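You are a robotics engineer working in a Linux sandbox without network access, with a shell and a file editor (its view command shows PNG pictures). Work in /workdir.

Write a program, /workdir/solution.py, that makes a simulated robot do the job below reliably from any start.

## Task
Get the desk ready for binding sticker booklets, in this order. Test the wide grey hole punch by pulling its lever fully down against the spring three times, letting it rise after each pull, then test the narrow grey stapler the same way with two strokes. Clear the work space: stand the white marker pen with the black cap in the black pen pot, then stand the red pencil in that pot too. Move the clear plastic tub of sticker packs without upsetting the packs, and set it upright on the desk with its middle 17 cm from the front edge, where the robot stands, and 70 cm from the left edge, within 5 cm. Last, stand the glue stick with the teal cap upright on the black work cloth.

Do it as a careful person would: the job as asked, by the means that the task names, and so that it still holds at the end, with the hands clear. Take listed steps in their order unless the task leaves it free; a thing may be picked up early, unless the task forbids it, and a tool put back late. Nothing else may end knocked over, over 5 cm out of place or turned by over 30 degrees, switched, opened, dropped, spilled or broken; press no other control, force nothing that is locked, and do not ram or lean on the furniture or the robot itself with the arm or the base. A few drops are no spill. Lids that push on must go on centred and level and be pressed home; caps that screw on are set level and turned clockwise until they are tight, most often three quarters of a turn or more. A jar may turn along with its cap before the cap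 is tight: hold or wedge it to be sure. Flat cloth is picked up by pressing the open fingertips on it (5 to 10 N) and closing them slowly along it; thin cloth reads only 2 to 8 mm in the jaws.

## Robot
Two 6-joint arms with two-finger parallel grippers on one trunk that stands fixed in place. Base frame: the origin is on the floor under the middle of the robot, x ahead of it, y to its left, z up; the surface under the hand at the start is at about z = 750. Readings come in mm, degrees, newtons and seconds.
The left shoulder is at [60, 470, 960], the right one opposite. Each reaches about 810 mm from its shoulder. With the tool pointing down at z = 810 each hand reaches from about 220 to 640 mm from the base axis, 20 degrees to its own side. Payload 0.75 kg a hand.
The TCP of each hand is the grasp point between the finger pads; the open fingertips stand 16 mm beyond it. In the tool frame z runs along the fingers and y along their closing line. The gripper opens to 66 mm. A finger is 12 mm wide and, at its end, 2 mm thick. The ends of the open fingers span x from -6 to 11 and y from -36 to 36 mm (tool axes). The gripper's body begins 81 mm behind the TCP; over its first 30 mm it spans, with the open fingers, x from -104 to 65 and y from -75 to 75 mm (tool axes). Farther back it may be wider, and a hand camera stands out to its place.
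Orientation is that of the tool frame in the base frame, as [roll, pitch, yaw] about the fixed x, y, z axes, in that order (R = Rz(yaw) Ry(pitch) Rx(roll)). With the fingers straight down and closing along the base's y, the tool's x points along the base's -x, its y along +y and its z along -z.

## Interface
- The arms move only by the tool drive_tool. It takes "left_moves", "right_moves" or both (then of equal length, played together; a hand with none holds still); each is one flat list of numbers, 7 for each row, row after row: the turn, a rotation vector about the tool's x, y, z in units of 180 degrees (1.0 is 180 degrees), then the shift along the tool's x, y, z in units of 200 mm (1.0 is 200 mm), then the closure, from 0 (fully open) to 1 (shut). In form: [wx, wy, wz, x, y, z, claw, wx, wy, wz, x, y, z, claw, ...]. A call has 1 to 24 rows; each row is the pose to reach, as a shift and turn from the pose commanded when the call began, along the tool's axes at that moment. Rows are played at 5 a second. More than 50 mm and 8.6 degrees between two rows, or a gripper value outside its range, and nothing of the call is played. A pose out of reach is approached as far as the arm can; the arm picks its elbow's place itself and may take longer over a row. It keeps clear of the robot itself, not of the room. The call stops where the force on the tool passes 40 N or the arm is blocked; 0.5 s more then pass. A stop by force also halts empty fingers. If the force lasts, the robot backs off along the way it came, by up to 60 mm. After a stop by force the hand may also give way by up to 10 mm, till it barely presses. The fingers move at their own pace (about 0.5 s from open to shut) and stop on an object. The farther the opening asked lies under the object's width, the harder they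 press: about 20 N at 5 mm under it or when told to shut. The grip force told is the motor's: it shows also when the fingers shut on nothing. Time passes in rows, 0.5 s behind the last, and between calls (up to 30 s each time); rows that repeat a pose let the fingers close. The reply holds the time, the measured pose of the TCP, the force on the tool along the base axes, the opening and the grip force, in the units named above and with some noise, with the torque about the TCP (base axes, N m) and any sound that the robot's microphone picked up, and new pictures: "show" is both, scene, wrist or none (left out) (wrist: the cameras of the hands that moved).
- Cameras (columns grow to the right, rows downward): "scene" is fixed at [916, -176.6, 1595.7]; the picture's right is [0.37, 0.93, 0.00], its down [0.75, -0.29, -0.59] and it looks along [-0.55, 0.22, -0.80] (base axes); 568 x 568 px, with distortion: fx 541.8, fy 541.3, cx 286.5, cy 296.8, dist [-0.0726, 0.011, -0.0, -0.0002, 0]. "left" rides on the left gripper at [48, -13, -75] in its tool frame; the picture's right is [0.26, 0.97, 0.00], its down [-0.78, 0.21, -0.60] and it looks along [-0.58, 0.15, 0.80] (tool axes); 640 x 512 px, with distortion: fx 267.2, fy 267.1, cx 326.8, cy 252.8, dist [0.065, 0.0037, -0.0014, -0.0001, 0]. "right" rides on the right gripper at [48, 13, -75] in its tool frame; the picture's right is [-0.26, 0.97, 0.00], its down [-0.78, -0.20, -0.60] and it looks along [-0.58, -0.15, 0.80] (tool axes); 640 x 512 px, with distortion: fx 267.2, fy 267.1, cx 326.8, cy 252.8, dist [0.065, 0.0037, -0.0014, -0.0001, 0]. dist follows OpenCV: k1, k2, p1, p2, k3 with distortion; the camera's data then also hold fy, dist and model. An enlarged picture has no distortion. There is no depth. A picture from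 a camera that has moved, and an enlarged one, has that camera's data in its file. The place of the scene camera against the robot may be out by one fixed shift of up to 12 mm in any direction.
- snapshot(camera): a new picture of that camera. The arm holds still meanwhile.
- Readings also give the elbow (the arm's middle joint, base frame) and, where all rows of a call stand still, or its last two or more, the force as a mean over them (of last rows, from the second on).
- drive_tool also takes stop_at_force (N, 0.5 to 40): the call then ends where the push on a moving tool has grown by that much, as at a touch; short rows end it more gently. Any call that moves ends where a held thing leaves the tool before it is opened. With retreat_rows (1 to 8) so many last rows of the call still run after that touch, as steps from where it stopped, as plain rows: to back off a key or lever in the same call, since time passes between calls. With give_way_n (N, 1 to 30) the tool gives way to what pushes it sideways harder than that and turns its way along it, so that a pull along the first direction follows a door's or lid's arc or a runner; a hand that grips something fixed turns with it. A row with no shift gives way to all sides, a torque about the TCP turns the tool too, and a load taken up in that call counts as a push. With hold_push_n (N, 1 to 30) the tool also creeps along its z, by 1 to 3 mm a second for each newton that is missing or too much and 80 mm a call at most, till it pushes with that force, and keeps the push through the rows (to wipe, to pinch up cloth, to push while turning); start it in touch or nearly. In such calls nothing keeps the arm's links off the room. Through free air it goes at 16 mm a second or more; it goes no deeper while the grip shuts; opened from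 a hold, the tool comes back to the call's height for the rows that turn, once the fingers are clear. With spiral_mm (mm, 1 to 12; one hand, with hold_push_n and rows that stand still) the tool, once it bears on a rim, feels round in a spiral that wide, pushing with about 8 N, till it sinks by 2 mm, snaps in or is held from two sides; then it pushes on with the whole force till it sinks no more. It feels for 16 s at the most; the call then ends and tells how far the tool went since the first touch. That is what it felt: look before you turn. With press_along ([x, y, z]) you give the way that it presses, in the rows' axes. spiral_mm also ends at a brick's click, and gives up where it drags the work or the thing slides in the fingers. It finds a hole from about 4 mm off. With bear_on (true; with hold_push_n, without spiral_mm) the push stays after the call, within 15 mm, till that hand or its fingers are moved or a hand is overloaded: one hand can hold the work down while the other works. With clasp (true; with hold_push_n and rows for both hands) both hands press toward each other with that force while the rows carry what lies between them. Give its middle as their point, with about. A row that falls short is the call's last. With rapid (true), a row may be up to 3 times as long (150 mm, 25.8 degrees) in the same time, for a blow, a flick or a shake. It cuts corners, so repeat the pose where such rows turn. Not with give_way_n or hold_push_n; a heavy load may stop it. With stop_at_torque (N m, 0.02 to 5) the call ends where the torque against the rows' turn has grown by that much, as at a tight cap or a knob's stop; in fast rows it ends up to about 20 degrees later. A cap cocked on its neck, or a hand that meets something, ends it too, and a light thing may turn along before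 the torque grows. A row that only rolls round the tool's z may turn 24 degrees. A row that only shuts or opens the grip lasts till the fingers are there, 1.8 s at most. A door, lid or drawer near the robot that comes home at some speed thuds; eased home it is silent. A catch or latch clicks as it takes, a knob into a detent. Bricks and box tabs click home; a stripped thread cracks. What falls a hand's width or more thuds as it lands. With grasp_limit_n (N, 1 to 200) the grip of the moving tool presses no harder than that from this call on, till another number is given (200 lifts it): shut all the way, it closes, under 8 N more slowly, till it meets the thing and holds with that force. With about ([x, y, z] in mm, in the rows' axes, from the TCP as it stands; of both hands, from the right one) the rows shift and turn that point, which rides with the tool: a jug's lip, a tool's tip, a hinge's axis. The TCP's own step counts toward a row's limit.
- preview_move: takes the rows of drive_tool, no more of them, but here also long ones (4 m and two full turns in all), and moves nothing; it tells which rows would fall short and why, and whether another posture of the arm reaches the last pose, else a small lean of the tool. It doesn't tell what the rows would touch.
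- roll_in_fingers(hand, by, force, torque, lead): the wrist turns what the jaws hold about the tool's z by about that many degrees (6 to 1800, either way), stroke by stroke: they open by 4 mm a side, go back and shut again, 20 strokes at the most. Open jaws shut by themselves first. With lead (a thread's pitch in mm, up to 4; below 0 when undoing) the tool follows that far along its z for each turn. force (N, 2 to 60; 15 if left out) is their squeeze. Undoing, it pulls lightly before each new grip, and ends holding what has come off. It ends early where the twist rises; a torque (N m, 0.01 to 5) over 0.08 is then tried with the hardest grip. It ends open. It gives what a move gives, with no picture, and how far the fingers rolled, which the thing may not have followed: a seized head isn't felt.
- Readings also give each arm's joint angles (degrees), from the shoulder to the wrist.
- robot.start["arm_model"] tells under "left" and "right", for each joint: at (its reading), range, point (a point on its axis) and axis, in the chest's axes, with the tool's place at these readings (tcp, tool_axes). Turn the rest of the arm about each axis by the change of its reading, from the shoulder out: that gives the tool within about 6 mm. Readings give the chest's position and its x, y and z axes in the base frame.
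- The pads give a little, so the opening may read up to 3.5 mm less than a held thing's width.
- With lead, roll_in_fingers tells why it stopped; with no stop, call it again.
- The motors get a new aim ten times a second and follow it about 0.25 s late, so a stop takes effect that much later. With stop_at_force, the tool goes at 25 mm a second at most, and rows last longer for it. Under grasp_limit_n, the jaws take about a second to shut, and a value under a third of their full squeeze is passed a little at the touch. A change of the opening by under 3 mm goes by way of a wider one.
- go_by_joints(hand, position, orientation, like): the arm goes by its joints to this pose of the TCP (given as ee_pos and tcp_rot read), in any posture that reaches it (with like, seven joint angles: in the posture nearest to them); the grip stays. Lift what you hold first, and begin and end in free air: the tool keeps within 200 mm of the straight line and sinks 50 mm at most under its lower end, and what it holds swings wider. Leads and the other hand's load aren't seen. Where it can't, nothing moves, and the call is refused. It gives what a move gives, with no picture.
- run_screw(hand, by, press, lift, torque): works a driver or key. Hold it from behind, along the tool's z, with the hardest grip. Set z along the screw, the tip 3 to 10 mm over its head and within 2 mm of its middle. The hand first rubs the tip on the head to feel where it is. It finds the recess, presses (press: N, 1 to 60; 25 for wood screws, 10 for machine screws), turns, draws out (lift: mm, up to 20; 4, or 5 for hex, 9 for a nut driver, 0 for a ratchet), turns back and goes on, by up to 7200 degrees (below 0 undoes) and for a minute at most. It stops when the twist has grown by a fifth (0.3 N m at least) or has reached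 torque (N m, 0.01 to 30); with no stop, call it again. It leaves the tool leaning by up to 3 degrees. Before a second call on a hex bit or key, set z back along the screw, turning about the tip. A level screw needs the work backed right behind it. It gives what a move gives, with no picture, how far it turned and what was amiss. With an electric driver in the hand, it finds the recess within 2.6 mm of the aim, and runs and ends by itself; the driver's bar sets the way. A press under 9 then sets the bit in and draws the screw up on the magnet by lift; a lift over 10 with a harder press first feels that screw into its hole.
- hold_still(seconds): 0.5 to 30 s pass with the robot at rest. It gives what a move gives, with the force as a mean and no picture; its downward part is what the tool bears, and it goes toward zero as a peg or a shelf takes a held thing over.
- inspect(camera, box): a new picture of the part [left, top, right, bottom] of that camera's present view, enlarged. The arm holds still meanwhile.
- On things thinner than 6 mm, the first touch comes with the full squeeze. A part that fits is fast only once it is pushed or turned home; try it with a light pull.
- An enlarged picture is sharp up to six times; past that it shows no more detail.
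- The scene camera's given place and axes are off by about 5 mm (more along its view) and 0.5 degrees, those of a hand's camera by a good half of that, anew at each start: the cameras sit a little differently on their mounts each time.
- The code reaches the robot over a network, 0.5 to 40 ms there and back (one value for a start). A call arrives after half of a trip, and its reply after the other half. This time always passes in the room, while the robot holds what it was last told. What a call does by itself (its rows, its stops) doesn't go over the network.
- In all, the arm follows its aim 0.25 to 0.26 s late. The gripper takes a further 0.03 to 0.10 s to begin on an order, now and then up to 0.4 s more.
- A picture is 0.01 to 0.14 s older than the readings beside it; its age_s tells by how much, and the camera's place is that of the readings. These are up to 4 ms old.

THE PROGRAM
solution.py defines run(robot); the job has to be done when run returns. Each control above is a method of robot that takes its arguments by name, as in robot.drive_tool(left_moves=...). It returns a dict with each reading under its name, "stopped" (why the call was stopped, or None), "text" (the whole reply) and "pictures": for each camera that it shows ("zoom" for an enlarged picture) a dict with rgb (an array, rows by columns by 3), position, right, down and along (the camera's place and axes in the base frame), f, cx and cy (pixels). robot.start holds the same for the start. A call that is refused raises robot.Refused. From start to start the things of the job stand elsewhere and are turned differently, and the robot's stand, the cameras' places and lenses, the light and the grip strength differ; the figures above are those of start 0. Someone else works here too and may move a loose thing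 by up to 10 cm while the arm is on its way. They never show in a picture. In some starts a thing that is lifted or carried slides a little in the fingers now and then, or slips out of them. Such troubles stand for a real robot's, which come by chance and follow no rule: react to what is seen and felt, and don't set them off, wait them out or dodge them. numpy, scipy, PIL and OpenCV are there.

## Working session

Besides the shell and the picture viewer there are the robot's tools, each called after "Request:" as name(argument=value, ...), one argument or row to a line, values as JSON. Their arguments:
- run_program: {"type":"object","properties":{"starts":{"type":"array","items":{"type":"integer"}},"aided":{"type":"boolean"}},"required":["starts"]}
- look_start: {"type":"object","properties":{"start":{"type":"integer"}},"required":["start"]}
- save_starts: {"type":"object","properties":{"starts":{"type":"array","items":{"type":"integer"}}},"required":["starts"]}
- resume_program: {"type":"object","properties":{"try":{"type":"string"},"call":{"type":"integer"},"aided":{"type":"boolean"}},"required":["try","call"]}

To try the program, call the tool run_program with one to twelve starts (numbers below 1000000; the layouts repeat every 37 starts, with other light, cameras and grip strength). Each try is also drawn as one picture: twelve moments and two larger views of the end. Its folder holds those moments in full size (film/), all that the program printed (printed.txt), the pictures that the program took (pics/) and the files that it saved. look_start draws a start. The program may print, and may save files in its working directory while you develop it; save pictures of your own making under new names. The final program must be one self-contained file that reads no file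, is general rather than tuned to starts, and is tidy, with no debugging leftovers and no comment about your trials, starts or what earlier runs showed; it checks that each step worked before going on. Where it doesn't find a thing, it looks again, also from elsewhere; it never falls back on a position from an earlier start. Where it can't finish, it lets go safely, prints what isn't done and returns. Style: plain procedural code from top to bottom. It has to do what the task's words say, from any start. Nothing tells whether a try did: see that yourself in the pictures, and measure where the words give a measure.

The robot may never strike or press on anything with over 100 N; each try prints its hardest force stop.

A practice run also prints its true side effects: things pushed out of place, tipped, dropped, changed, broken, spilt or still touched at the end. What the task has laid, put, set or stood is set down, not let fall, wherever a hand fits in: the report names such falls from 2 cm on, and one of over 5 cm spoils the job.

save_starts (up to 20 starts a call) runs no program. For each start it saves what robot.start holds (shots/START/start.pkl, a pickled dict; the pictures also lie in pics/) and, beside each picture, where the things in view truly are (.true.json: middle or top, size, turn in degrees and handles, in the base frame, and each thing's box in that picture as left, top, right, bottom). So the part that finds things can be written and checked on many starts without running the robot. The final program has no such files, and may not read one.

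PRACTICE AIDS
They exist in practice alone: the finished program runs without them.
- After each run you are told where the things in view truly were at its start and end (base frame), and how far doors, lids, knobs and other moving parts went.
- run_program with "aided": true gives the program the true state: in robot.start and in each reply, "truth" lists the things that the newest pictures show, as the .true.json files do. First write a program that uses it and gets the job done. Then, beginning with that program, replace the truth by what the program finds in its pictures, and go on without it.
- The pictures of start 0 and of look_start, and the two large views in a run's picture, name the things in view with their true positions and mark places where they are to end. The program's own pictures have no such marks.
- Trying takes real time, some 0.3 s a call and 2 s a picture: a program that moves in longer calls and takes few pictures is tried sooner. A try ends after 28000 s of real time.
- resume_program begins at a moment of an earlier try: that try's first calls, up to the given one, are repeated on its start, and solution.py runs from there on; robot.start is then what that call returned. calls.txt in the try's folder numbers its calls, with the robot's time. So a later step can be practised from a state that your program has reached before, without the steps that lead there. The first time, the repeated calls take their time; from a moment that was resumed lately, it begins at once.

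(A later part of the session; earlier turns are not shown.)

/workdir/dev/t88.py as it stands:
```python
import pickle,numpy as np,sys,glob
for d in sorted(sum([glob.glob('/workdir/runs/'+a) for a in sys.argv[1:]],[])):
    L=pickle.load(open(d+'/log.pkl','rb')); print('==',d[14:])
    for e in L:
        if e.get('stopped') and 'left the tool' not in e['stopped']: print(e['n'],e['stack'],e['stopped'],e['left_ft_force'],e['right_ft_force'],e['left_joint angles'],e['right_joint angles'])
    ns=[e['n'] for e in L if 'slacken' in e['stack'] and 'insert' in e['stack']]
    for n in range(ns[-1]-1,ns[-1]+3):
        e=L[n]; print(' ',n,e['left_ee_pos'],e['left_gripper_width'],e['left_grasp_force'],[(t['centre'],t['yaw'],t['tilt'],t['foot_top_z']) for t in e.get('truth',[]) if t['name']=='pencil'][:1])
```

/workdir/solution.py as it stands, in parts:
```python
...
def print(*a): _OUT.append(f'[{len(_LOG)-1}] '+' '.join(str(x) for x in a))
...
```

Request:
run_program(
  starts=[1018,33,1030,1032,1004,1016],
  aided=true,
)

```text
start 1018: the program ran to its end; ended at 448 s after 214 calls; force stops 0; side effects: none; picture: runs/055_start1018/film.png
truly, at the start (base frame, mm): hole punch lever middle [330.0, -110.0, 808.0], turned to -0.0 degrees (shut 0.0, open 16.0); stapler arm middle [360.0, 69.0, 791.0], turned to -0.0 degrees (shut 0.0, open 9.0); marker pen middle [474.0, 205.0, 759.0], turned 82.0 degrees; pencil middle [282.0, 364.0, 754.0], turned -77.0 degrees; sticker tub middle [639.0, 77.0, 783.0], turned -135.0 degrees; desk front strip top [275.0, 50.0, 750.0], turned -90.0 degrees; glue stick middle [331.0, -231.0, 798.0], turned 33.0 degrees; work cloth middle [567.0, -239.0, 751.0]; hole punch middle [340.0, -110.0, 769.0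], turned -90.0 degrees; pencil middle [599.0, 370.0, 839.0], turned -33.0 degrees; pen middle [600.0, 340.0, 825.0], turned 22.0 degrees; stapler middle [360.0, 70.0, 766.0], turned -90.0 degrees; marker pen middle [623.0, 336.0, 821.0], turned -167.0 degrees; pen middle [629.0, 380.0, 825.0], turned -92.0 degrees; pencil middle [653.0, 335.0, 839.0], turned 148.0 degrees; pen middle [651.0, 366.0, 825.0], turned -154.0 degrees
truly, at the end (base frame, mm): hole punch lever middle [330.0, -110.0, 808.0], turned to -0.0 degrees (shut 0.0, open 16.0); stapler arm middle [360.0, 69.0, 791.0], turned to -0.0 degrees (shut 0.0, open 9.0); marker pen middle [625.0, 356.0, 821.0], turned -29.0 degrees; pen pot top [626.0, 352.0, 754.0], turned 86.0 degrees; pencil middle [645.0, 326.0, 840.0], turned 126.0 degrees; sticker tub middle [639.0, 77.0, 783.0], turned -135.0 degrees; desk front strip top [275.0, 50.0, 750.0], turned -90.0 degrees; glue stick middle [331.0, -231.0, 798.0], turned 33.0 degrees; work cloth middle [567.0, -239.0, 751.0]; index card middle [490.0, 840.0, 751.0], turned -87.0 degrees; letter sheet middle [530.0, -815.0, 750.0]
truly, parts that move: hole punch lever turns from 0 (shut) to 16 (open) degrees: -0 at the start, -0 to -0 on the way, -0 at the end; stapler arm turns from 0 (shut) to 9 (open) degrees: -0 at the start, -0 to -0 on the way, -0 at the end; pen case lid turns from 0 (shut) to 115 (open) degrees: -0 at the start, -0 to -0 on the way, -0 at the end; resin lamp switch slides from 0 (shut) to 12 (open) mm: 0 at the start, 0 to 0 on the way, 0 at the end

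start 33: the program ran to its end; ended at 327 s after 159 calls; force stops 0; side effects: none; picture: runs/055_start33/film.png
truly, at the start (base frame, mm): hole punch lever middle [330.0, -110.0, 808.0], turned to -0.0 degrees (shut 0.0, open 16.0); stapler arm middle [360.0, 69.0, 791.0], turned to -0.0 degrees (shut 0.0, open 9.0); marker pen middle [426.0, 80.0, 759.0], turned -110.0 degrees; pencil middle [365.0, 270.0, 754.0], turned -170.0 degrees; sticker tub middle [639.0, 77.0, 783.0], turned -135.0 degrees; desk front strip top [275.0, 50.0, 750.0], turned -90.0 degrees; glue stick middle [336.0, -208.0, 798.0], turned 138.0 degrees; work cloth middle [567.0, -239.0, 751.0]; hole punch middle [340.0, -110.0, 769.0], turned -90.0 degrees; stapler middle [360.0, 70.0, 766.0], turned -90.0 degrees; pen middle [516.0, 379.0, 825.0], turned 14.0 degrees; pencil middle [519.0, 408.0, 839.0], turned -41.0 degrees; pencil middle [567.0, 366.0, 839.0], turned 140.0 degrees; marker pen middle [537.0, 371.0, 821.0], turned -176.0 degrees; pen middle [550.0, 414.0, 825.0], turned -100.0 degrees; pen middle [570.0, 397.0, 825.0], turned -162.0 degrees
truly, at the end (base frame, mm): hole punch lever middle [330.0, -110.0, 808.0], turned to -0.0 degrees (shut 0.0, open 16.0); stapler arm middle [360.0, 69.0, 791.0], turned to -0.0 degrees (shut 0.0, open 9.0); marker pen middle [547.0, 391.0, 821.0], turned 40.0 degrees; pen pot top [543.0, 387.0, 754.0], turned 78.0 degrees; pencil middle [575.0, 382.0, 840.0], turned 170.0 degrees; sticker tub middle [639.0, 77.0, 783.0], turned -135.0 degrees; desk front strip top [275.0, 50.0, 750.0], turned -90.0 degrees; glue stick middle [336.0, -208.0, 798.0], turned 138.0 degrees; work cloth middle [567.0,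 -239.0, 751.0]; pencil middle [519.0, 408.0, 839.0], turned -41.0 degrees; pen middle [516.0, 379.0, 825.0], turned 14.0 degrees; pen middle [550.0, 414.0, 825.0], turned -100.0 degrees; marker pen middle [537.0, 371.0, 821.0], turned -176.0 degrees; index card middle [490.0, 840.0, 751.0], turned -87.0 degrees; pen middle [570.0, 397.0, 824.0], turned -162.0 degrees; letter sheet middle [530.0, -815.0, 750.0]
truly, parts that move: hole punch lever turns from 0 (shut) to 16 (open) degrees: -0 at the start, -0 to -0 on the way, -0 at the end; stapler arm turns from 0 (shut) to 9 (open) degrees: -0 at the start, -0 to -0 on the way, -0 at the end; pen case lid turns from 0 (shut) to 115 (open) degrees: -0 at the start, -0 to -0 on the way, -0 at the end; resin lamp switch slides from 0 (shut) to 12 (open) mm: 0 at the start, 0 to 0 on the way, 0 at the end

start 1030: the program ran to its end; ended at 334 s after 156 calls; force stops 0; side effects: none; picture: runs/055_start1030/film.png
truly, at the start (base frame, mm): hole punch lever middle [330.0, -110.0, 808.0], turned to -0.0 degrees (shut 0.0, open 16.0); stapler arm middle [360.0, 69.0, 791.0], turned to -0.0 degrees (shut 0.0, open 9.0); marker pen middle [422.0, 254.0, 759.0], turned -84.0 degrees; pen pot top [614.0, 359.0, 754.0], turned 38.0 degrees; pencil middle [308.0, 229.0, 754.0], turned -101.0 degrees; sticker tub middle [639.0, 77.0, 783.0], turned -135.0 degrees; desk front strip top [275.0, 50.0, 750.0], turned -90.0 degrees; glue stick middle [369.0, -204.0, 798.0], turned -143.0 degrees; work cloth middle [567.0, -239.0, 751.0]; hole punch middle [340.0, -110.0, 769.0], turned -90.0 degrees; stapler middle [360.0, 70.0, 766.0], turned -90.0 degrees; pen middle [588.0, 370.0, 825.0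], turned -26.0 degrees; pencil middle [619.0, 327.0, 839.0], turned 100.0 degrees; marker pen middle [600.0, 351.0, 821.0], turned 144.0 degrees; pencil middle [609.0, 391.0, 839.0], turned -81.0 degrees; pebble sticker pack middle [628.0, 52.0, 781.0], turned -135.0 degrees
truly, at the end (base frame, mm): hole punch lever middle [330.0, -110.0, 808.0], turned to -0.0 degrees (shut 0.0, open 16.0); stapler arm middle [360.0, 69.0, 791.0], turned to -0.0 degrees (shut 0.0, open 9.0); marker pen middle [619.0, 359.0, 822.0], turned 40.0 degrees; pen pot top [614.0, 359.0, 754.0], turned 38.0 degrees; pencil middle [632.0, 366.0, 827.0], turned 160.0 degrees; sticker tub middle [639.0, 77.0, 783.0], turned -135.0 degrees; desk front strip top [275.0, 50.0, 750.0], turned -90.0 degrees; glue stick middle [369.0, -204.0, 798.0], turned -143.0 degrees; work cloth middle [567.0, -239.0, 751.0]; letter sheet middle [530.0, -815.0, 750.0]
truly, parts that move: hole punch lever turns from 0 (shut) to 16 (open) degrees: -0 at the start, -0 to -0 on the way, -0 at the end; stapler arm turns from 0 (shut) to 9 (open) degrees: -0 at the start, -0 to -0 on the way, -0 at the end; pen case lid turns from 0 (shut) to 115 (open) degrees: -0 at the start, -0 to -0 on the way, -0 at the end; resin lamp switch slides from 0 (shut) to 12 (open) mm: 0 at the start, 0 to 0 on the way, 0 at the end

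start 1032: the program ran to its end; ended at 313 s after 142 calls; force stops 0; side effects: none; picture: runs/055_start1032/film.png
truly, at the start (base frame, mm): hole punch lever middle [330.0, -110.0, 808.0], turned to -0.0 degrees (shut 0.0, open 16.0); stapler arm middle [360.0, 69.0, 791.0], turned to -0.0 degrees (shut 0.0, open 9.0); marker pen middle [426.0, 80.0, 759.0], turned -110.0 degrees; pen pot top [543.0, 387.0, 754.0], turned 78.0 degrees; pencil middle [365.0, 270.0, 754.0], turned -170.0 degrees; sticker tub middle [639.0, 77.0, 783.0], turned -135.0 degrees; desk front strip top [275.0, 50.0, 750.0], turned -90.0 degrees; glue stick middle [336.0, -208.0, 798.0], turned 138.0 degrees; work cloth middle [567.0, -239.0, 751.0]; hole punch middle [340.0, -110.0, 769.0], turned -90.0 degrees; pen middle [516.0, 379.0, 825.0], turned 14.0 degrees; pencil middle [519.0, 408.0, 839.0], turned -41.0 degrees; pencil middle [567.0, 366.0, 839.0], turned 140.0 degrees; marker pen middle [537.0, 371.0, 821.0], turned -176.0 degrees; stapler middle [360.0, 70.0, 766.0], turned -90.0 degrees; pen middle [550.0, 414.0, 825.0], turned -100.0 degrees
truly, at the end (base frame, mm): hole punch lever middle [330.0, -110.0, 808.0], turned to -0.0 degrees (shut 0.0, open 16.0); stapler arm middle [360.0, 69.0, 791.0], turned to -0.0 degrees (shut 0.0, open 9.0); marker pen middle [544.0, 395.0, 821.0], turned 41.0 degrees; pen pot top [543.0, 387.0, 754.0], turned 78.0 degrees; pencil middle [511.0, 389.0, 840.0], turned 50.0 degrees; sticker tub middle [639.0, 77.0, 783.0], turned -135.0 degrees; desk front strip top [275.0, 50.0, 750.0], turned -90.0 degrees; glue stick middle [336.0, -208.0, 798.0], turned 138.0 degrees; work cloth middle [567.0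, -239.0, 751.0]; pencil middle [519.0, 408.0, 839.0], turned -41.0 degrees; pen middle [516.0, 379.0, 825.0], turned 15.0 degrees; pen middle [550.0, 414.0, 825.0], turned -100.0 degrees; marker pen middle [537.0, 371.0, 821.0], turned -176.0 degrees; pen middle [570.0, 397.0, 825.0], turned -162.0 degrees; letter sheet middle [530.0, -815.0, 750.0]; pencil middle [567.0, 366.0, 839.0], turned 140.0 degrees
truly, parts that move: hole punch lever turns from 0 (shut) to 16 (open) degrees: -0 at the start, -0 to -0 on the way, -0 at the end; stapler arm turns from 0 (shut) to 9 (open) degrees: -0 at the start, -0 to -0 on the way, -0 at the end; pen case lid turns from 0 (shut) to 115 (open) degrees: -0 at the start, -0 to -0 on the way, -0 at the end

start 1004: the program ran to its end; ended at 396 s after 194 calls; force stops 0; side effects: none; picture: runs/055_start1004/film.png
truly, at the start (base frame, mm): hole punch lever middle [280.0, -160.0, 808.0], turned to -0.0 degrees (shut 0.0, open 16.0); stapler arm middle [310.0, 19.0, 791.0], turned to -0.0 degrees (shut 0.0, open 9.0); marker pen middle [346.0, 199.0, 759.0], turned -114.0 degrees; pen pot top [495.0, 313.0, 754.0], turned 82.0 degrees; pencil middle [321.0, 325.0, 754.0], turned 4.0 degrees; sticker tub middle [589.0, 27.0, 783.0], turned -135.0 degrees; desk front strip top [225.0, 0.0, 750.0], turned -90.0 degrees; glue stick middle [340.0, -280.0, 798.0], turned 54.0 degrees; work cloth middle [517.0, -289.0, 751.0]; hole punch middle [290.0, -160.0, 769.0], turned -90.0 degrees; stapler middle [310.0, 20.0, 766.0], turned -90.0 degrees; pen middle [469.0, 303.0, 825.0], turned 18.0 degrees; pencil middle [470.0, 332.0, 839.0], turned -37.0 degrees; pencil middle [520.0, 294.0,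 839.0], turned 144.0 degrees; marker pen middle [491.0, 297.0, 821.0], turned -172.0 degrees; pen middle [500.0, 341.0, 825.0], turned -96.0 degrees
truly, at the end (base frame, mm): hole punch lever middle [280.0, -160.0, 808.0], turned to -0.0 degrees (shut 0.0, open 16.0); stapler arm middle [310.0, 19.0, 791.0], turned to -0.0 degrees (shut 0.0, open 9.0); marker pen middle [497.0, 316.0, 822.0], turned 56.0 degrees; pen pot top [495.0, 313.0, 754.0], turned 82.0 degrees; pencil middle [498.0, 331.0, 826.0], turned -139.0 degrees; sticker tub middle [589.0, 27.0, 783.0], turned -135.0 degrees; desk front strip top [225.0, 0.0, 750.0], turned -90.0 degrees; glue stick middle [340.0, -280.0, 798.0], turned 54.0 degrees; work cloth middle [517.0, -289.0, 751.0]; index card middle [440.0, 790.0, 751.0], turned -87.0 degrees; pencil middle [471.0, 333.0, 839.0], turned -43.0 degrees; index card middle [560.0, 790.0, 751.0], turned -90.0 degrees; letter sheet middle [480.0, -865.0, 750.0]; pen middle [475.0, 294.0, 824.0], turned 89.0 degrees
truly, parts that move: hole punch lever turns from 0 (shut) to 16 (open) degrees: -0 at the start, -0 to -0 on the way, -0 at the end; stapler arm turns from 0 (shut) to 9 (open) degrees: -0 at the start, -0 to -0 on the way, -0 at the end; pen case lid turns from 0 (shut) to 115 (open) degrees: -0 at the start, -0 to -0 on the way, -0 at the end; resin lamp switch slides from 0 (shut) to 12 (open) mm: 0 at the start, 0 to 0 on the way, 0 at the end

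start 1016: the program ran to its end; ended at 347 s after 162 calls; force stops 0; side effects: none; picture: runs/055_start1016/film.png
truly, at the start (base frame, mm): hole punch lever middle [330.0, -60.0, 808.0], turned to -0.0 degrees (shut 0.0, open 16.0); stapler arm middle [360.0, 119.0, 791.0], turned to -0.0 degrees (shut 0.0, open 9.0); marker pen middle [460.0, 192.0, 759.0], turned 69.0 degrees; pen pot top [618.0, 369.0, 754.0], turned -43.0 degrees; pencil middle [327.0, 397.0, 754.0], turned 110.0 degrees; sticker tub middle [639.0, 127.0, 783.0], turned -135.0 degrees; desk front strip top [275.0, 100.0, 750.0], turned -90.0 degrees; glue stick middle [380.0, -169.0, 798.0], turned 43.0 degrees; work cloth middle [567.0, -189.0, 751.0]; hole punch middle [340.0, -60.0, 769.0], turned -90.0 degrees; stapler middle [360.0, 120.0, 766.0], turned -90.0 degrees; pencil middle [588.0, 359.0, 839.0], turned 19.0 degrees; pen middle [613.0, 341.0, 825.0], turned 77.0 degrees; marker pen middle [607.0, 382.0, 821.0], turned 63.0 degrees; pen middle [625.0, 396.0, 825.0], turned -107.0 degrees; pen middle [638.0, 349.0, 825.0], turned 139.0 degrees
truly, at the end (base frame, mm): hole punch lever middle [330.0, -60.0, 808.0], turned to -0.0 degrees (shut 0.0, open 16.0); stapler arm middle [360.0, 119.0, 791.0], turned to -0.0 degrees (shut 0.0, open 9.0); marker pen middle [622.0, 364.0, 821.0], turned -61.0 degrees; pen pot top [618.0, 369.0, 754.0], turned -43.0 degrees; pencil middle [640.0, 393.0, 840.0], turned -119.0 degrees; sticker tub middle [639.0, 127.0, 783.0], turned -135.0 degrees; desk front strip top [275.0, 100.0, 750.0], turned -90.0 degrees; glue stick middle [380.0, -169.0, 798.0], turned 43.0 degrees; work cloth middle [567.0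, -189.0, 751.0]; letter sheet middle [530.0, -765.0, 750.0]
truly, parts that move: hole punch lever turns from 0 (shut) to 16 (open) degrees: -0 at the start, -0 to -0 on the way, -0 at the end; stapler arm turns from 0 (shut) to 9 (open) degrees: -0 at the start, -0 to -0 on the way, -0 at the end; pen case lid turns from 0 (shut) to 115 (open) degrees: -0 at the start, -0 to -0 on the way, -0 at the end; resin lamp switch slides from 0 (shut) to 12 (open) mm: 0 at the start, 0 to 0 on the way, 0 at the end
```

```bash
cd /workdir/dev; python3 t77.py '055*' | grep -v "stage" | cut -c1-200; python3 t88.py '055*'
```

```text
== 055_start1004
164 entry 27@170 worth 40 floor 8 az 48
    [('mark', '5@59'), ('penc', '31@142'), ('penc', '31@-37'), ('pen', '27@-158'), ('pen', '28@79'), ('pen', '28@24'), ('mark', '16@-104')]
   174 at est [-1. -0. -0.] F [1.6, -2.4, 5.8] true mid [-2. -0.] tip z 157.0 yaw/tilt -115.0 89 pot [0. 0.]
   177 at est [-0. -2. -1.] F [1.4, -2.7, 6.7] true mid [-1. -2.] tip z 130.0 yaw/tilt -108.0 89 pot [0. 0.]
   180 at est [-0. -1. -1.] F [-0.1, -2.3, 4.8] true mid [-1. -0.] tip z 102.0 yaw/tilt -124.0 89 pot [0. 0.]
   183 bottom est [ 0. -1.  9.] F [1.6, -4.0, 5.4] true mid [-5. -2.] tip z 15.0 yaw/tilt -24.0 92 pot [0. 0.]
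   186 released est [28.] F [] true mid [30. 14.] tip z -10.0 yaw/tilt -139.0 57 pot [0. 0.]
== 055_start1016
118 entry 27@45 worth 39 floor 8 az -36
    [('mark', '6@-51'), ('penc', '32@16'), ('penc', '31@-161'), ('pen', '27@75'), ('pen', '28@-45'), ('pen', '28@-100'), ('mark', '17@130')]
   134 at est [ 0. -2.  5.] F [-2.3, -1.9, -8.2] true mid [2. 2.] tip z 159.0 yaw/tilt -47.0 91 pot [0. 0.]
   140 at est [-2.  1. -2.] F [-15.7, -0.4, -5.0] true mid [-0.  4.] tip z 126.0 yaw/tilt 44.0 90 pot [0. 0.]
   149 at est [ 1. -0.  0.] F [5.4, 0.4, -5.5] true mid [2. 2.] tip z 100.0 yaw/tilt -2.0 91 pot [0. 0.]
   152 bottom est [-0. -1.  9.] F [-9.2, -0.5, 3.2] true mid [4. 4.] tip z 10.0 yaw/tilt -128.0 90 pot [0. 0.]
   155 released est [29.] F [] true mid [2. 4.] tip z 4.0 yaw/tilt -119.0 90 pot [0. 0.]
== 055_start1018
176 entry 27@-56 worth 32 floor 8 az 18
184 entry 27@-56 worth 32 floor 8 az 18
    [('mark', '4@104'), ('penc', '31@-32'), ('penc', '32@146'), ('pen', '28@-155'), ('pen', '28@29'), ('pen', '28@83'), ('mark', '16@-100')]
   191 at est [-2.  2. -8.] F [18.4, -9.9, 4.3] true mid [-1.  2.] tip z 150.0 yaw/tilt 149.0 90 pot [0. 0.]
   196 at est [0. 1. 0.] F [-3.4, 0.7, -5.7] true mid [1. 2.] tip z 132.0 yaw/tilt -29.0 90 pot [0. 0.]
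   200 at est [-0.  1. -1.] F [14.3, -6.4, 1.4] true mid [1. 0.] tip z 104.0 yaw/tilt -119.0 90 pot [0. 0.]
   203 bottom est [ 2. -0. 10.] F [-12.8, 6.6, 2.7] true mid [ 4. -4.] tip z 16.0 yaw/tilt 126.0 89 pot [0. 0.]
   206 released est [23.] F [] true mid [ 4. -4.] tip z 4.0 yaw/tilt 126.0 89 pot [0. 0.]
== 055_start1030
117 entry 26@128 worth 38 floor 8 az 12
    [('mark', '6@0'), ('penc', '32@98'), ('penc', '32@-81'), ('pen', '28@157'), ('pen', '28@34'), ('pen', '28@-20'), ('mark', '16@-150')]
   133 at est [1. 2. 1.] F [-14.6, 4.0, -4.3] true mid [ 0. -1.] tip z 157.0 yaw/tilt 118.0 90 pot [0. 0.]
   137 at est [ 1. -0. -1.] F [13.9, -5.0, -0.4] true mid [ 0. -1.] tip z 129.0 yaw/tilt -177.0 90 pot [0. 0.]
   142 at est [ 1. -1.  0.] F [0.8, 0.9, -8.6] true mid [ 0. -2.] tip z 102.0 yaw/tilt 170.0 90 pot [0. 0.]
   145 bottom est [-1. -1.  7.] F [3.2, -2.6, 5.5] true mid [-4.  2.] tip z 11.0 yaw/tilt -53.0 91 pot [0. 0.]
   148 released est [30.] F [] true mid [ 34. -14.] tip z -9.0 yaw/tilt 160.0 64 pot [0. 0.]
== 055_start1032
111 entry 27@167 worth 40 floor 8 az 48
    [('mark', '8@82'), ('penc', '31@138'), ('penc', '31@-41'), ('pen', '28@-163'), ('pen', '27@75'), ('pen', '28@20'), ('mark', '17@-110')]
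   120 at est [ 0. -1. -1.] F [1.8, -1.8, 5.7] true mid [-1.  1.] tip z 155.0 yaw/tilt -75.0 90 pot [0. 0.]
   123 at est [-1.  1. -1.] F [2.8, -1.0, 6.0] true mid [-2.  2.] tip z 128.0 yaw/tilt -62.0 90 pot [0. 0.]
   128 at est [ 0.  0. -2.] F [-2.0, 2.3, 3.4] true mid [-2.  2.] tip z 101.0 yaw/tilt -57.0 90 pot [0. 0.]
   131 bottom est [ 2.  1. 10.] F [3.0, -0.9, 5.1] true mid [-3.  4.] tip z 14.0 yaw/tilt -13.0 91 pot [0. 0.]
   134 released est [26.] F [] true mid [-5. -4.] tip z 4.0 yaw/tilt 50.0 96 pot [0. 0.]
== 055_start33
121 entry 27@-9 worth 40 floor 8 az -72
129 entry 27@-9 worth 39 floor 13 az -72
    [('mark', '5@45'), ('penc', '31@-41'), ('penc', '31@138'), ('pen', '28@20'), ('pen', '27@75'), ('pen', '28@-163'), ('mark', '17@-110')]
   137 at est [-1. -0. -1.] F [0.3, 0.4, -6.6] true mid [-1. -0.] tip z 155.0 yaw/tilt -43.0 90 pot [0. 0.]
   142 at est [ 2. -1. -1.] F [18.2, 3.4, 0.4] true mid [ 1. -0.] tip z 128.0 yaw/tilt -61.0 90 pot [0. 0.]
   146 at est [-1.  1. -0.] F [-5.1, -1.3, -6.8] true mid [-1.  0.] tip z 101.0 yaw/tilt 168.0 90 pot [0. 0.]
   149 bottom est [-2. -0. 12.] F [-17.1, -3.5, 1.6] true mid [ 3. -0.] tip z 14.0 yaw/tilt 170.0 89 pot [0. 0.]
   152 released est [18.] F [] true mid [ 5. -0.] tip z 4.0 yaw/tilt 170.0 89 pot [0. 0.]
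== 055_start1004
  183 [451.9, 298.4, 921.5] 6.7 25.6 [([463.0, 316.0, 851.0], -24.0, 92, [764.0, 937.0])]
  184 [451.6, 297.2, 920.2] 7.4 3.4 [([463.0, 316.0, 849.0], -23.0, 92, [763.0, 936.0])]
  185 [451.6, 297.3, 919.9] 24.4 0.1 [([490.0, 335.0, 828.0], -128.0, 61, [752.0, 904.0])]
  186 [421.9, 267.0, 956.8] 24.4 0.1 [([498.0, 331.0, 826.0], -139.0, 57, [752.0, 900.0])]
== 055_start1016
  152 [630.1, 395.9, 914.2] 6.6 29.0 [([641.0, 392.0, 846.0], -128.0, 90, [760.0, 932.0])]
  153 [630.7, 397.0, 913.3] 7.5 3.4 [([641.0, 393.0, 845.0], -130.0, 90, [759.0, 931.0])]
  154 [630.9, 396.5, 913.6] 24.4 0.1 [([640.0, 393.0, 840.0], -119.0, 90, [754.0, 926.0])]
  155 [603.7, 418.2, 965.2] 24.4 0.1 [([640.0, 393.0, 840.0], -119.0, 90, [754.0, 926.0])]
== 055_start1018
  203 [637.4, 316.9, 927.4] 6.3 32.8 [([645.0, 326.0, 852.0], 126.0, 89, [766.0, 938.0])]
  204 [637.8, 316.1, 926.3] 7.4 3.8 [([646.0, 326.0, 852.0], 120.0, 89, [766.0, 938.0])]
  205 [637.5, 316.0, 925.8] 24.2 0.1 [([645.0, 326.0, 840.0], 126.0, 89, [754.0, 926.0])]
  206 [600.1, 303.3, 966.4] 24.2 0.0 [([645.0, 326.0, 840.0], 126.0, 89, [754.0, 926.0])]
== 055_start1030
  145 [581.5, 389.0, 914.1] 6.7 33.0 [([594.0, 382.0, 847.0], -53.0, 91, [761.0, 933.0])]
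  146 [580.9, 389.4, 912.6] 7.6 3.1 [([594.0, 382.0, 845.0], -54.0, 91, [759.0, 931.0])]
  147 [580.8, 389.7, 912.4] 24.2 0.0 [([608.0, 383.0, 839.0], -165.0, 81, [754.0, 925.0])]
  148 [545.6, 384.0, 963.8] 24.2 0.0 [([632.0, 366.0, 827.0], 160.0, 64, [752.0, 901.0])]
== 055_start1032
  131 [486.5, 403.3, 900.6] 6.6 33.5 [([513.0, 397.0, 850.0], -13.0, 91, [764.0, 936.0])]
  132 [486.2, 402.9, 899.7] 7.4 3.8 [([513.0, 396.0, 849.0], -11.0, 91, [763.0, 935.0])]
  133 [486.2, 403.0, 899.3] 24.3 0.0 [([511.0, 389.0, 840.0], 53.0, 96, [754.0, 926.0])]
  134 [458.4, 373.3, 940.3] 24.3 0.0 [([511.0, 389.0, 840.0], 50.0, 96, [754.0, 926.0])]
== 055_start33
  149 [584.3, 415.8, 928.9] 6.6 33.7 [([573.0, 382.0, 850.0], 170.0, 89, [764.0, 937.0])]
  150 [584.7, 415.8, 928.8] 7.1 4.1 [([573.0, 382.0, 850.0], 170.0, 89, [764.0, 936.0])]
  151 [584.9, 415.7, 928.5] 24.3 0.1 [([575.0, 382.0, 840.0], 170.0, 89, [754.0, 926.0])]
  152 [570.9, 452.5, 973.6] 24.3 0.2 [([575.0, 382.0, 840.0], 170.0, 89, [754.0, 926.0])]
```

```bash
cd /workdir/dev; cat exp.py; python3 t88.py '054_start1018'; sed -n 40,85p parts/50_finding.py; grep -n "^def " parts/10_geometry.py
```

```text
import numpy as np
from scipy.spatial.transform import Rotation
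V=VARIANT
def run(robot):
    def show(r,t): print(t,r.get('left_gripper_width'),r.get('left_grasp_force'),r.get('left_ft_force'),[(t['centre'],t['yaw'],t['tilt'],t['foot_top_z']) for t in r.get('truth',[]) if t['name']=='pencil'][:1])
    R=Rotation.from_euler('xyz',robot.start['left_tcp_rot'],degrees=True).as_matrix()
    def go(d,c=1,n=4,**k):
        s=R.T@np.array(d,float)/200
        show(robot.drive_tool(left_moves=[float(v) for i in list(range(1,n+1))+[n] for v in (0,0,0,*(s*i/n),c)],**k),(d,c))
    if V==0: go((0,0,0),1,6,grasp_limit_n=1.5)
    if V==1: go((0,0,-11))
    go((0,0,0),1-24/66,3)
== 054_start1018
  199 [627.7, 313.4, 913.0] 6.5 32.8 [([642.0, 325.0, 847.0], 141.0, 89, [761.0, 933.0])]
  200 [628.3, 312.2, 913.1] 7.6 3.9 [([643.0, 324.0, 847.0], 143.0, 89, [761.0, 933.0])]
  201 [628.1, 312.3, 912.5] 24.5 0.1 [([641.0, 366.0, 827.0], -94.0, 84, [752.0, 901.0])]
  202 [589.4, 298.5, 952.4] 24.5 0.1 [([641.0, 366.0, 827.0], -94.0, 84, [752.0, 901.0])]


# A look is a list of (colour, weight, points in the thing's own frame). Rods lie along their x axis, and the
# levers rise toward +x. A footprint is the half length, half width, rounding and height of the thing as an obstacle,
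# "rests" are its ways of lying on the desk, and "least" is the fit from which on it counts as seen. A rod is gripped
# at its "insets" from either end, with the fingertips "tip_height" over the desk. In the pot its foot stays
# "wall_gap" from the wall, and it leans outward by "pot_lean" at most.
KINDS = {
    "hole punch": {
        "look": [("light", 0.8, sloped(outline(39, 47, 4, 52, 40), 0.38)),
                 ("light", 0.2, sloped(outline(15, 22, 6, 56, 12), 0.38)),
                 ("light", -0.8, sloped(outline(47, 55, 5, 52, 40), 0.38)),
                 ("wood", -0.3, outline(42, 47, 6, 6, 32)), ("wood", 0.3, outline(48, 53, 10, 3, 32))],
        "rests": resting(0, range(0, 360, 10)), "footprint": (46, 51, 7, 76), "least": 0.6,
        "handle": (37, 0, 72), "stroke": 18.5},
    "stapler": {
        "look": [("light", 0.5, sloped(outline(59.5, 7, 6, 46, 60), 0.1)), ("light", 0.5, stapler_ends(-3)),
                 ("light", -0.5, sloped(outline(60.5, 7, 15, 46, 60), 0.1)), ("light", -0.5, stapler_ends(3)),
                 ("wood", -0.3, outline(66, 10, 6, 5, 32)), ("wood", 0.3, outline(70, 14, 12, 3, 32))],
        "rests": resting(0, range(0, 360, 6)), "footprint": (66, 10, 10, 60), "least": 0.55,
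        "handle": (40, 0, 58), "stroke": 14.5},
    "marker": {
        "look": [("white", 0.7, sleeve(-15, 58, 5)), ("white", -0.5, sleeve(-15, 58, 14)),
                 ("white", -0.3, np.r_[sleeve(-32, -19, 4, 2), sleeve(62, 75, 4, 2)]),
                 ("dark", 0.45, np.r_[sleeve(-65, -20, 6, 4), sleeve(62, 66, 6, 1)]),
                 ("dark", -0.3, np.r_[sleeve(-65, -20, 14, 4), sleeve(-76, -70, 5, 1), sleeve(70, 76, 5, 1)]),
                 ("dark", -0.2, sleeve(78, 102, 4, 2)), ("wood", -0.5, sleeve(-62, -22, 4, 4))],
        "rests": resting(9, range(0, 360, 6)), "footprint": (60, 0, 10, 19), "least": 0.42,
        "length": 135.0, "radius": 9.0, "insets": {1: 8, -1: 10}, "tip_height": 1.0, "best_lean": 55, "good_grip": 60,
        "pot_lean": 0.0, "wall_gap": 2.5, "flanks": np.r_[flanks(-63, -20, 8.8), flanks(-15, 64, 8.3)],
        "held_look": [("dark", 0.6, np.r_[sleeve(-65, -20, 6, 4), sleeve(62, 66, 6, 1)]),
                      ("dark", -0.3, np.r_[sleeve(-65, -20, 14, 4), sleeve(-80, -72, 5, 1), sleeve(72, 80, 5, 1)]),
                      ("dark", -0.2, np.r_[sleeve(-13, -5, 5, 2), sleeve(48, 56, 5, 2)]),
                      ("wood", -0.4, sleeve(-15, 58, 5)), ("light", 0.2, sleeve(-15, 58, 5))]},
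    "pencil": {
        "look": [("red", 1.0, sleeve(-67, 62, 2)), ("red", -0.6, sleeve(-67, 62, 7)),
                 ("red", -0.3, np.r_[sleeve(-84, -71, 1.5, 2), sleeve(65, 75, 1.5, 2)]),
                 ("wood", -0.15, sleeve(65, 85, 2, 2)), ("wood", 0.15, sleeve(-92, -72, 2, 2))],
        "rests": resting(4, range(0, 360, 3)), "footprint": (82, 0, 5, 9), "least": 0.6,
        "length": 172.0, "radius": 4.0, "insets": {1: 16, -1: 27}, "tip_height": -1.0, "best_lean": 42,
        "good_grip": 33, "pot_lean": 3.5, "wall_gap": 5.3, "flanks": flanks(-67, 62, 3.7)},
    "glue stick": {
        "look": [("teal", 0.7, sleeve(10, 44, 8)), ("teal", -0.4, sleeve(10, 44, 19)),
                 ("teal", -0.2, np.r_[sleeve(-20, -4, 4, 2), sleeve(56, 70, 4, 2)]),
                 ("light", 0.3, sleeve(-46, 0, 8)), ("light", -0.15, sleeve(-46, 0, 19))],
        "rests": [frame((0, 0, DESK + 48.5), turn_y(-90))] + resting(12.5, range(0, 360, 10)),
32:def turn_y(angle):
37:def turn_z(angle):
42:def frame(position=(0, 0, 0), axes=np.eye(3)):
48:def twist(six):
53:def shifted(pose, shift):
57:def place(pose, points):
61:def unit(vector):
65:def heading(vector):
69:def angle_between(a, b):
73:def difference(a, b):
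79:def between(a, b, shift_step, turn_step):
86:def pointing(azimuth, lean, roll):
91:def shoulder(hand):
95:def elbow(hand, joints):
99:def tool_at(hand, joints):
106:def solve_joints(hand, pose):
120:def reach_joints(hand, pose):
127:def straight_way(hand, poses, step=20.0):
139:def joint_way(a, b):
```

```bash
cd /workdir/dev; cat > exp2.py <<'E'
import numpy as np
from scipy.spatial.transform import Rotation
def run(robot):
    def show(r,t): print(t,r.get('left_gripper_width'),r.get('left_ft_force'),[(t['name'][:4],t.get('centre',t.get('top')),t['yaw'],t['tilt']) for t in r.get('truth',[]) if t['name'] in('pencil','marker pen','pen pot')][:3])
    r=robot.snapshot(camera='scene'); T=r['truth']
    r2=robot.snapshot(camera='right'); T=T+r2['truth']
    pot=[t for t in T if t['name']=='pen pot'][0]; pot=np.array(pot.get('top',pot.get('centre')))
    pen=np.array([t for t in T if t['name']=='pencil'][0]['centre'])
    out=(pen-pot)*[1,1,0]; out/=np.linalg.norm(out)
    R=Rotation.from_euler('xyz',robot.start['left_tcp_rot'],degrees=True).as_matrix(); P=np.array(robot.start['left_ee_pos'])
    rv=np.cross([0,0,1],out)*3.6; rows=[]
    for k in (1,2,3,4,5,5):
        Q=Rotation.from_rotvec(rv*k/5,degrees=True).as_matrix()
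        rows+=[*(R.T@rv*k/5/180),*(R.T@(Q@(P-pen)+pen-P)/200),1]
    show(robot.start,'start')
    show(robot.drive_tool(left_moves=[float(v) for v in rows]),'lean')
    show(robot.drive_tool(left_moves=[0,0,0,0,0,0,1]*7,grasp_limit_n=1.5),'slack')
    show(robot.drive_tool(left_moves=[0,0,0,0,0,0,1-24/66]*8,grasp_limit_n=1.5),'open')
E
cp exp2.py ../solution.py
```

```text
(no output)
```

Request:
resume_program(
  try="055_start1004",
  call=183,
  aided=true,
)

```text
start 1004: the program crashed; ended at 372 s after 2 calls; force stops 0; side effects: pencil is still touched; picture: runs/056_start1004/film.png
truly, at the start (base frame, mm): hole punch lever middle [280.0, -160.0, 808.0], turned to -0.0 degrees (shut 0.0, open 16.0); stapler arm middle [310.0, 19.0, 791.0], turned to -0.0 degrees (shut 0.0, open 9.0); marker pen middle [346.0, 199.0, 759.0], turned -114.0 degrees; pen pot top [495.0, 313.0, 754.0], turned 82.0 degrees; pencil middle [321.0, 325.0, 754.0], turned 4.0 degrees; sticker tub middle [589.0, 27.0, 783.0], turned -135.0 degrees; desk front strip top [225.0, 0.0, 750.0], turned -90.0 degrees; glue stick middle [340.0, -280.0, 798.0], turned 54.0 degrees; work cloth middle [517.0, -289.0, 751.0]; hole punch middle [290.0, -160.0, 769.0], turned -90.0 degrees; stapler middle [310.0, 20.0, 766.0], turned -90.0 degrees; pen middle [469.0, 303.0, 825.0], turned 18.0 degrees; pencil middle [470.0, 332.0, 839.0], turned -37.0 degrees; pencil middle [520.0, 294.0, 839.0], turned 144.0 degrees; marker pen middle [491.0, 297.0, 821.0], turned -172.0 degrees; pen middle [500.0, 341.0, 825.0], turned -96.0 degrees
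truly, at the end (base frame, mm): hole punch lever middle [280.0, -160.0, 808.0], turned to -0.0 degrees (shut 0.0, open 16.0); stapler arm middle [310.0, 19.0, 791.0], turned to -0.0 degrees (shut 0.0, open 9.0); marker pen middle [498.0, 318.0, 821.0], turned 42.0 degrees; pen pot top [495.0, 313.0, 754.0], turned 82.0 degrees; pencil middle [463.0, 316.0, 851.0], turned -24.0 degrees; sticker tub middle [589.0, 27.0, 783.0], turned -135.0 degrees; desk front strip top [225.0, 0.0, 750.0], turned -90.0 degrees; glue stick middle [340.0, -280.0, 798.0], turned 54.0 degrees; work cloth middle [517.0, -289.0, 751.0]; pencil middle [470.0, 332.0, 839.0], turned -37.0 degrees; pen middle [469.0, 303.0, 825.0], turned 18.0 degrees; pencil middle [520.0, 294.0, 839.0], turned 144.0 degrees; marker pen middle [491.0, 297.0, 821.0], turned -171.0 degrees; pen middle [500.0, 341.0, 825.0], turned -96.0 degrees; pen middle [521.0, 325.0, 824.0], turned -158.0 degrees; pen pot middle [495.0, 313.0, 799.0], turned 82.0 degrees
truly, parts that move: hole punch lever turns from 0 (shut) to 16 (open) degrees: -0 at the start, -0 to -0 on the way, -0 at the end; stapler arm turns from 0 (shut) to 9 (open) degrees: -0 at the start, -0 to -0 on the way, -0 at the end; pen case lid turns from 0 (shut) to 115 (open) degrees: -0 at the start, -0 to -0 on the way, -0 at the end
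Traceback (most recent call last):
  File "solution.py", line 15, in run
    show(robot.start,'start')
    ~~~~^^^^^^^^^^^^^^^^^^^^^
  File "solution.py", line 4, in show
    def show(r,t): print(t,r.get('left_gripper_width'),r.get('left_ft_force'),[(t['name'][:4],t.get('centre',t.get('top')),t['yaw'],t['tilt']) for t in r.get('truth',[]) if t['name'] in('pencil','marker pen','pen pot')][:3])
                                                                                                                                    ~^^^^^^^^
KeyError: 'tilt'
```

Request:
resume_program(
  try="055_start1030",
  call=145,
  aided=true,
)

```text
start 1030: the program crashed; ended at 307 s after 2 calls; force stops 0; side effects: pencil is still touched; pencil does not stay where it was left; picture: runs/057_start1030/film.png
truly, at the start (base frame, mm): hole punch lever middle [330.0, -110.0, 808.0], turned to -0.0 degrees (shut 0.0, open 16.0); stapler arm middle [360.0, 69.0, 791.0], turned to -0.0 degrees (shut 0.0, open 9.0); marker pen middle [422.0, 254.0, 759.0], turned -84.0 degrees; pen pot top [614.0, 359.0, 754.0], turned 38.0 degrees; pencil middle [308.0, 229.0, 754.0], turned -101.0 degrees; sticker tub middle [639.0, 77.0, 783.0], turned -135.0 degrees; desk front strip top [275.0, 50.0, 750.0], turned -90.0 degrees; glue stick middle [369.0, -204.0, 798.0], turned -143.0 degrees; work cloth middle [567.0, -239.0, 751.0]; hole punch middle [340.0, -110.0, 769.0], turned -90.0 degrees; stapler middle [360.0, 70.0, 766.0], turned -90.0 degrees; pen middle [588.0, 370.0, 825.0], turned -26.0 degrees; pencil middle [619.0, 327.0, 839.0], turned 100.0 degrees; marker pen middle [600.0, 351.0, 821.0], turned 144.0 degrees; pencil middle [609.0, 391.0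, 839.0], turned -81.0 degrees; pebble sticker pack middle [628.0, 52.0, 781.0], turned -135.0 degrees
truly, at the end (base frame, mm): hole punch lever middle [330.0, -110.0, 808.0], turned to -0.0 degrees (shut 0.0, open 16.0); stapler arm middle [360.0, 69.0, 791.0], turned to -0.0 degrees (shut 0.0, open 9.0); marker pen middle [620.0, 359.0, 821.0], turned 3.0 degrees; pen pot top [614.0, 359.0, 754.0], turned 38.0 degrees; pencil middle [594.0, 382.0, 847.0], turned -53.0 degrees; sticker tub middle [639.0, 77.0, 783.0], turned -135.0 degrees; desk front strip top [275.0, 50.0, 750.0], turned -90.0 degrees; glue stick middle [369.0, -204.0, 798.0], turned -143.0 degrees; work cloth middle [567.0, -239.0, 751.0]; pencil middle [609.0, 391.0, 839.0], turned -81.0 degrees; pen middle [588.0, 370.0, 825.0], turned -26.0 degrees; pencil middle [619.0, 327.0, 839.0], turned 100.0 degrees; marker pen middle [600.0, 351.0, 821.0], turned 144.0 degrees; pen middle [637.0, 375.0, 825.0], turned -140.0 degrees; pen middle [641.0, 349.0, 824.0], turned 158.0 degrees; pen pot middle [614.0, 359.0, 799.0], turned 38.0 degrees
truly, parts that move: hole punch lever turns from 0 (shut) to 16 (open) degrees: -0 at the start, -0 to -0 on the way, -0 at the end; stapler arm turns from 0 (shut) to 9 (open) degrees: -0 at the start, -0 to -0 on the way, -0 at the end; pen case lid turns from 0 (shut) to 115 (open) degrees: -0 at the start, -0 to -0 on the way, -0 at the end; resin lamp switch slides from 0 (shut) to 12 (open) mm: 0 at the start, 0 to 0 on the way, 0 at the end
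Traceback (most recent call last):
  File "solution.py", line 15, in run
    show(robot.start,'start')
    ~~~~^^^^^^^^^^^^^^^^^^^^^
  File "solution.py", line 4, in show
    def show(r,t): print(t,r.get('left_gripper_width'),r.get('left_ft_force'),[(t['name'][:4],t.get('centre',t.get('top')),t['yaw'],t['tilt']) for t in r.get('truth',[]) if t['name'] in('pencil','marker pen','pen pot')][:3])
                                                                                                                                    ~^^^^^^^^
KeyError: 'tilt'
```

Request:
resume_program(
  try="054_start1018",
  call=199,
  aided=true,
)

```text
start 1018: the program crashed; ended at 396 s after 3 calls; force stops 0; side effects: pencil is still touched; picture: runs/058_start1018/film.png
truly, at the start (base frame, mm): hole punch lever middle [330.0, -110.0, 808.0], turned to -0.0 degrees (shut 0.0, open 16.0); stapler arm middle [360.0, 69.0, 791.0], turned to -0.0 degrees (shut 0.0, open 9.0); marker pen middle [474.0, 205.0, 759.0], turned 82.0 degrees; pencil middle [282.0, 364.0, 754.0], turned -77.0 degrees; sticker tub middle [639.0, 77.0, 783.0], turned -135.0 degrees; desk front strip top [275.0, 50.0, 750.0], turned -90.0 degrees; glue stick middle [331.0, -231.0, 798.0], turned 33.0 degrees; work cloth middle [567.0, -239.0, 751.0]; hole punch middle [340.0, -110.0, 769.0], turned -90.0 degrees; pencil middle [599.0, 370.0, 839.0], turned -33.0 degrees; pen middle [600.0, 340.0, 825.0], turned 22.0 degrees; stapler middle [360.0, 70.0, 766.0], turned -90.0 degrees; marker pen middle [623.0, 336.0, 821.0], turned -167.0 degrees; pen middle [629.0, 380.0, 825.0], turned -92.0 degrees; pencil middle [653.0, 335.0, 839.0], turned 148.0 degrees; pen middle [651.0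, 366.0, 825.0], turned -154.0 degrees
truly, at the end (base frame, mm): hole punch lever middle [332.0, -110.0, 808.0], turned to -0.0 degrees (shut 0.0, open 16.0); stapler arm middle [360.0, 68.0, 791.0], turned to -0.0 degrees (shut 0.0, open 9.0); marker pen middle [628.0, 354.0, 821.0], turned -24.0 degrees; pen pot top [626.0, 352.0, 754.0], turned 86.0 degrees; pencil middle [642.0, 324.0, 846.0], turned 128.0 degrees; sticker tub middle [639.0, 77.0, 783.0], turned -135.0 degrees; desk front strip top [275.0, 50.0, 750.0], turned -90.0 degrees; glue stick middle [331.0, -231.0, 798.0], turned 33.0 degrees; work cloth middle [567.0, -239.0, 751.0]; pencil middle [653.0, 335.0, 839.0], turned 148.0 degrees; pen middle [600.0, 340.0, 825.0], turned 22.0 degrees; pencil middle [599.0, 370.0, 839.0], turned -33.0 degrees; marker pen middle [623.0, 336.0, 821.0], turned -169.0 degrees; pen middle [651.0, 366.0, 825.0], turned -154.0 degrees; pen middle [629.0, 380.0, 825.0], turned -92.0 degrees; pen pot middle [626.0, 352.0, 799.0], turned 86.0 degrees
truly, parts that move: hole punch lever turns from 0 (shut) to 16 (open) degrees: -0 at the start, -0 to 16 on the way, -0 at the end; stapler arm turns from 0 (shut) to 9 (open) degrees: -0 at the start, -0 to 9 on the way, -0 at the end; pen case lid turns from 0 (shut) to 115 (open) degrees: -0 at the start, -0 to -0 on the way, -0 at the end; resin lamp switch slides from 0 (shut) to 12 (open) mm: 0 at the start, 0 to 0 on the way, 0 at the end
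start 6.8 [-13.0, 7.9, 2.4] [('mark', [628.0, 354.0, 821.0], -24.0, 90), ('penc', [642.0, 325.0, 847.0], 141.0, 89), ('penc', [653.0, 335.0, 839.0], 148.0, 83)]
Traceback (most recent call last):
  File "solution.py", line 16, in run
    show(robot.drive_tool(left_moves=[float(v) for v in rows]),'lean')
    ~~~~^^^^^^^^^^^^^^^^^^^^^^^^^^^^^^^^^^^^^^^^^^^^^^^^^^^^^^^^^^^^^^
  File "solution.py", line 4, in show
    def show(r,t): print(t,r.get('left_gripper_width'),r.get('left_ft_force'),[(t['name'][:4],t.get('centre',t.get('top')),t['yaw'],t['tilt']) for t in r.get('truth',[]) if t['name'] in('pencil','marker pen','pen pot')][:3])
                                                                                                                                    ~^^^^^^^^
KeyError: 'tilt'
```

```bash
cd /workdir/dev; sed -i "s/t\['tilt'\]/t.get('tilt')/" exp2.py; cp exp2.py ../solution.py
```

```text
(no output)
```

Request:
resume_program(
  try="054_start1018",
  call=199,
  aided=true,
)

```text
start 1018: the program ran to its end; ended at 401 s after 5 calls; force stops 0; side effects: none; picture: runs/059_start1018/film.png
truly, at the start (base frame, mm): hole punch lever middle [330.0, -110.0, 808.0], turned to -0.0 degrees (shut 0.0, open 16.0); stapler arm middle [360.0, 69.0, 791.0], turned to -0.0 degrees (shut 0.0, open 9.0); marker pen middle [474.0, 205.0, 759.0], turned 82.0 degrees; pencil middle [282.0, 364.0, 754.0], turned -77.0 degrees; sticker tub middle [639.0, 77.0, 783.0], turned -135.0 degrees; desk front strip top [275.0, 50.0, 750.0], turned -90.0 degrees; glue stick middle [331.0, -231.0, 798.0], turned 33.0 degrees; work cloth middle [567.0, -239.0, 751.0]; hole punch middle [340.0, -110.0, 769.0], turned -90.0 degrees; pencil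 middle [599.0, 370.0, 839.0], turned -33.0 degrees; pen middle [600.0, 340.0, 825.0], turned 22.0 degrees; stapler middle [360.0, 70.0, 766.0], turned -90.0 degrees; marker pen middle [623.0, 336.0, 821.0], turned -167.0 degrees; pen middle [629.0, 380.0, 825.0], turned -92.0 degrees; pencil middle [653.0, 335.0, 839.0], turned 148.0 degrees; pen middle [651.0, 366.0, 825.0], turned -154.0 degrees
truly, at the end (base frame, mm): hole punch lever middle [332.0, -110.0, 808.0], turned to -0.0 degrees (shut 0.0, open 16.0); stapler arm middle [360.0, 68.0, 791.0], turned to -0.0 degrees (shut 0.0, open 9.0); marker pen middle [628.0, 353.0, 821.0], turned -24.0 degrees; pen pot top [626.0, 352.0, 754.0], turned 86.0 degrees; pencil middle [641.0, 324.0, 840.0], turned 131.0 degrees; sticker tub middle [639.0, 77.0, 783.0], turned -135.0 degrees; desk front strip top [275.0, 50.0, 750.0], turned -90.0 degrees; glue stick middle [331.0, -231.0, 798.0], turned 33.0 degrees; work cloth middle [567.0, -239.0, 751.0]; pencil middle [653.0, 335.0, 839.0], turned 148.0 degrees; pen middle [600.0, 340.0, 825.0], turned 22.0 degrees; pencil middle [599.0, 370.0, 839.0], turned -33.0 degrees; marker pen middle [623.0, 336.0, 821.0], turned -169.0 degrees; pen middle [651.0, 366.0, 824.0], turned -154.0 degrees; pen middle [629.0, 380.0, 825.0], turned -92.0 degrees; pen pot middle [626.0, 352.0, 799.0], turned 86.0 degrees
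truly, parts that move: hole punch lever turns from 0 (shut) to 16 (open) degrees: -0 at the start, -0 to -0 on the way, -0 at the end; stapler arm turns from 0 (shut) to 9 (open) degrees: -0 at the start, -0 to -0 on the way, -0 at the end
start 6.8 [-13.0, 7.9, 2.4] [('mark', [628.0, 354.0, 821.0], -24.0, 90), ('pen ', [626.0, 352.0, 754.0], 86.0, None), ('penc', [642.0, 325.0, 847.0], 141.0, 89)]
lean 6.8 [-16.3, 9.1, 1.2] [('mark', [628.0, 354.0, 821.0], -24.0, 90), ('pen ', [626.0, 352.0, 754.0], 86.0, None), ('penc', [642.0, 324.0, 846.0], 128.0, 87)]
slack 7.3 [-11.1, 7.8, 2.7] [('mark', [628.0, 353.0, 821.0], -25.0, 90), ('pen ', [626.0, 352.0, 754.0], 86.0, None), ('penc', [642.0, 323.0, 846.0], 130.0, 87)]
open 24.5 [3.1, -2.2, 0.4] [('mark', [628.0, 353.0, 821.0], -24.0, 90), ('pen ', [626.0, 352.0, 754.0], 86.0, None), ('penc', [641.0, 324.0, 840.0], 131.0, 87)]
```

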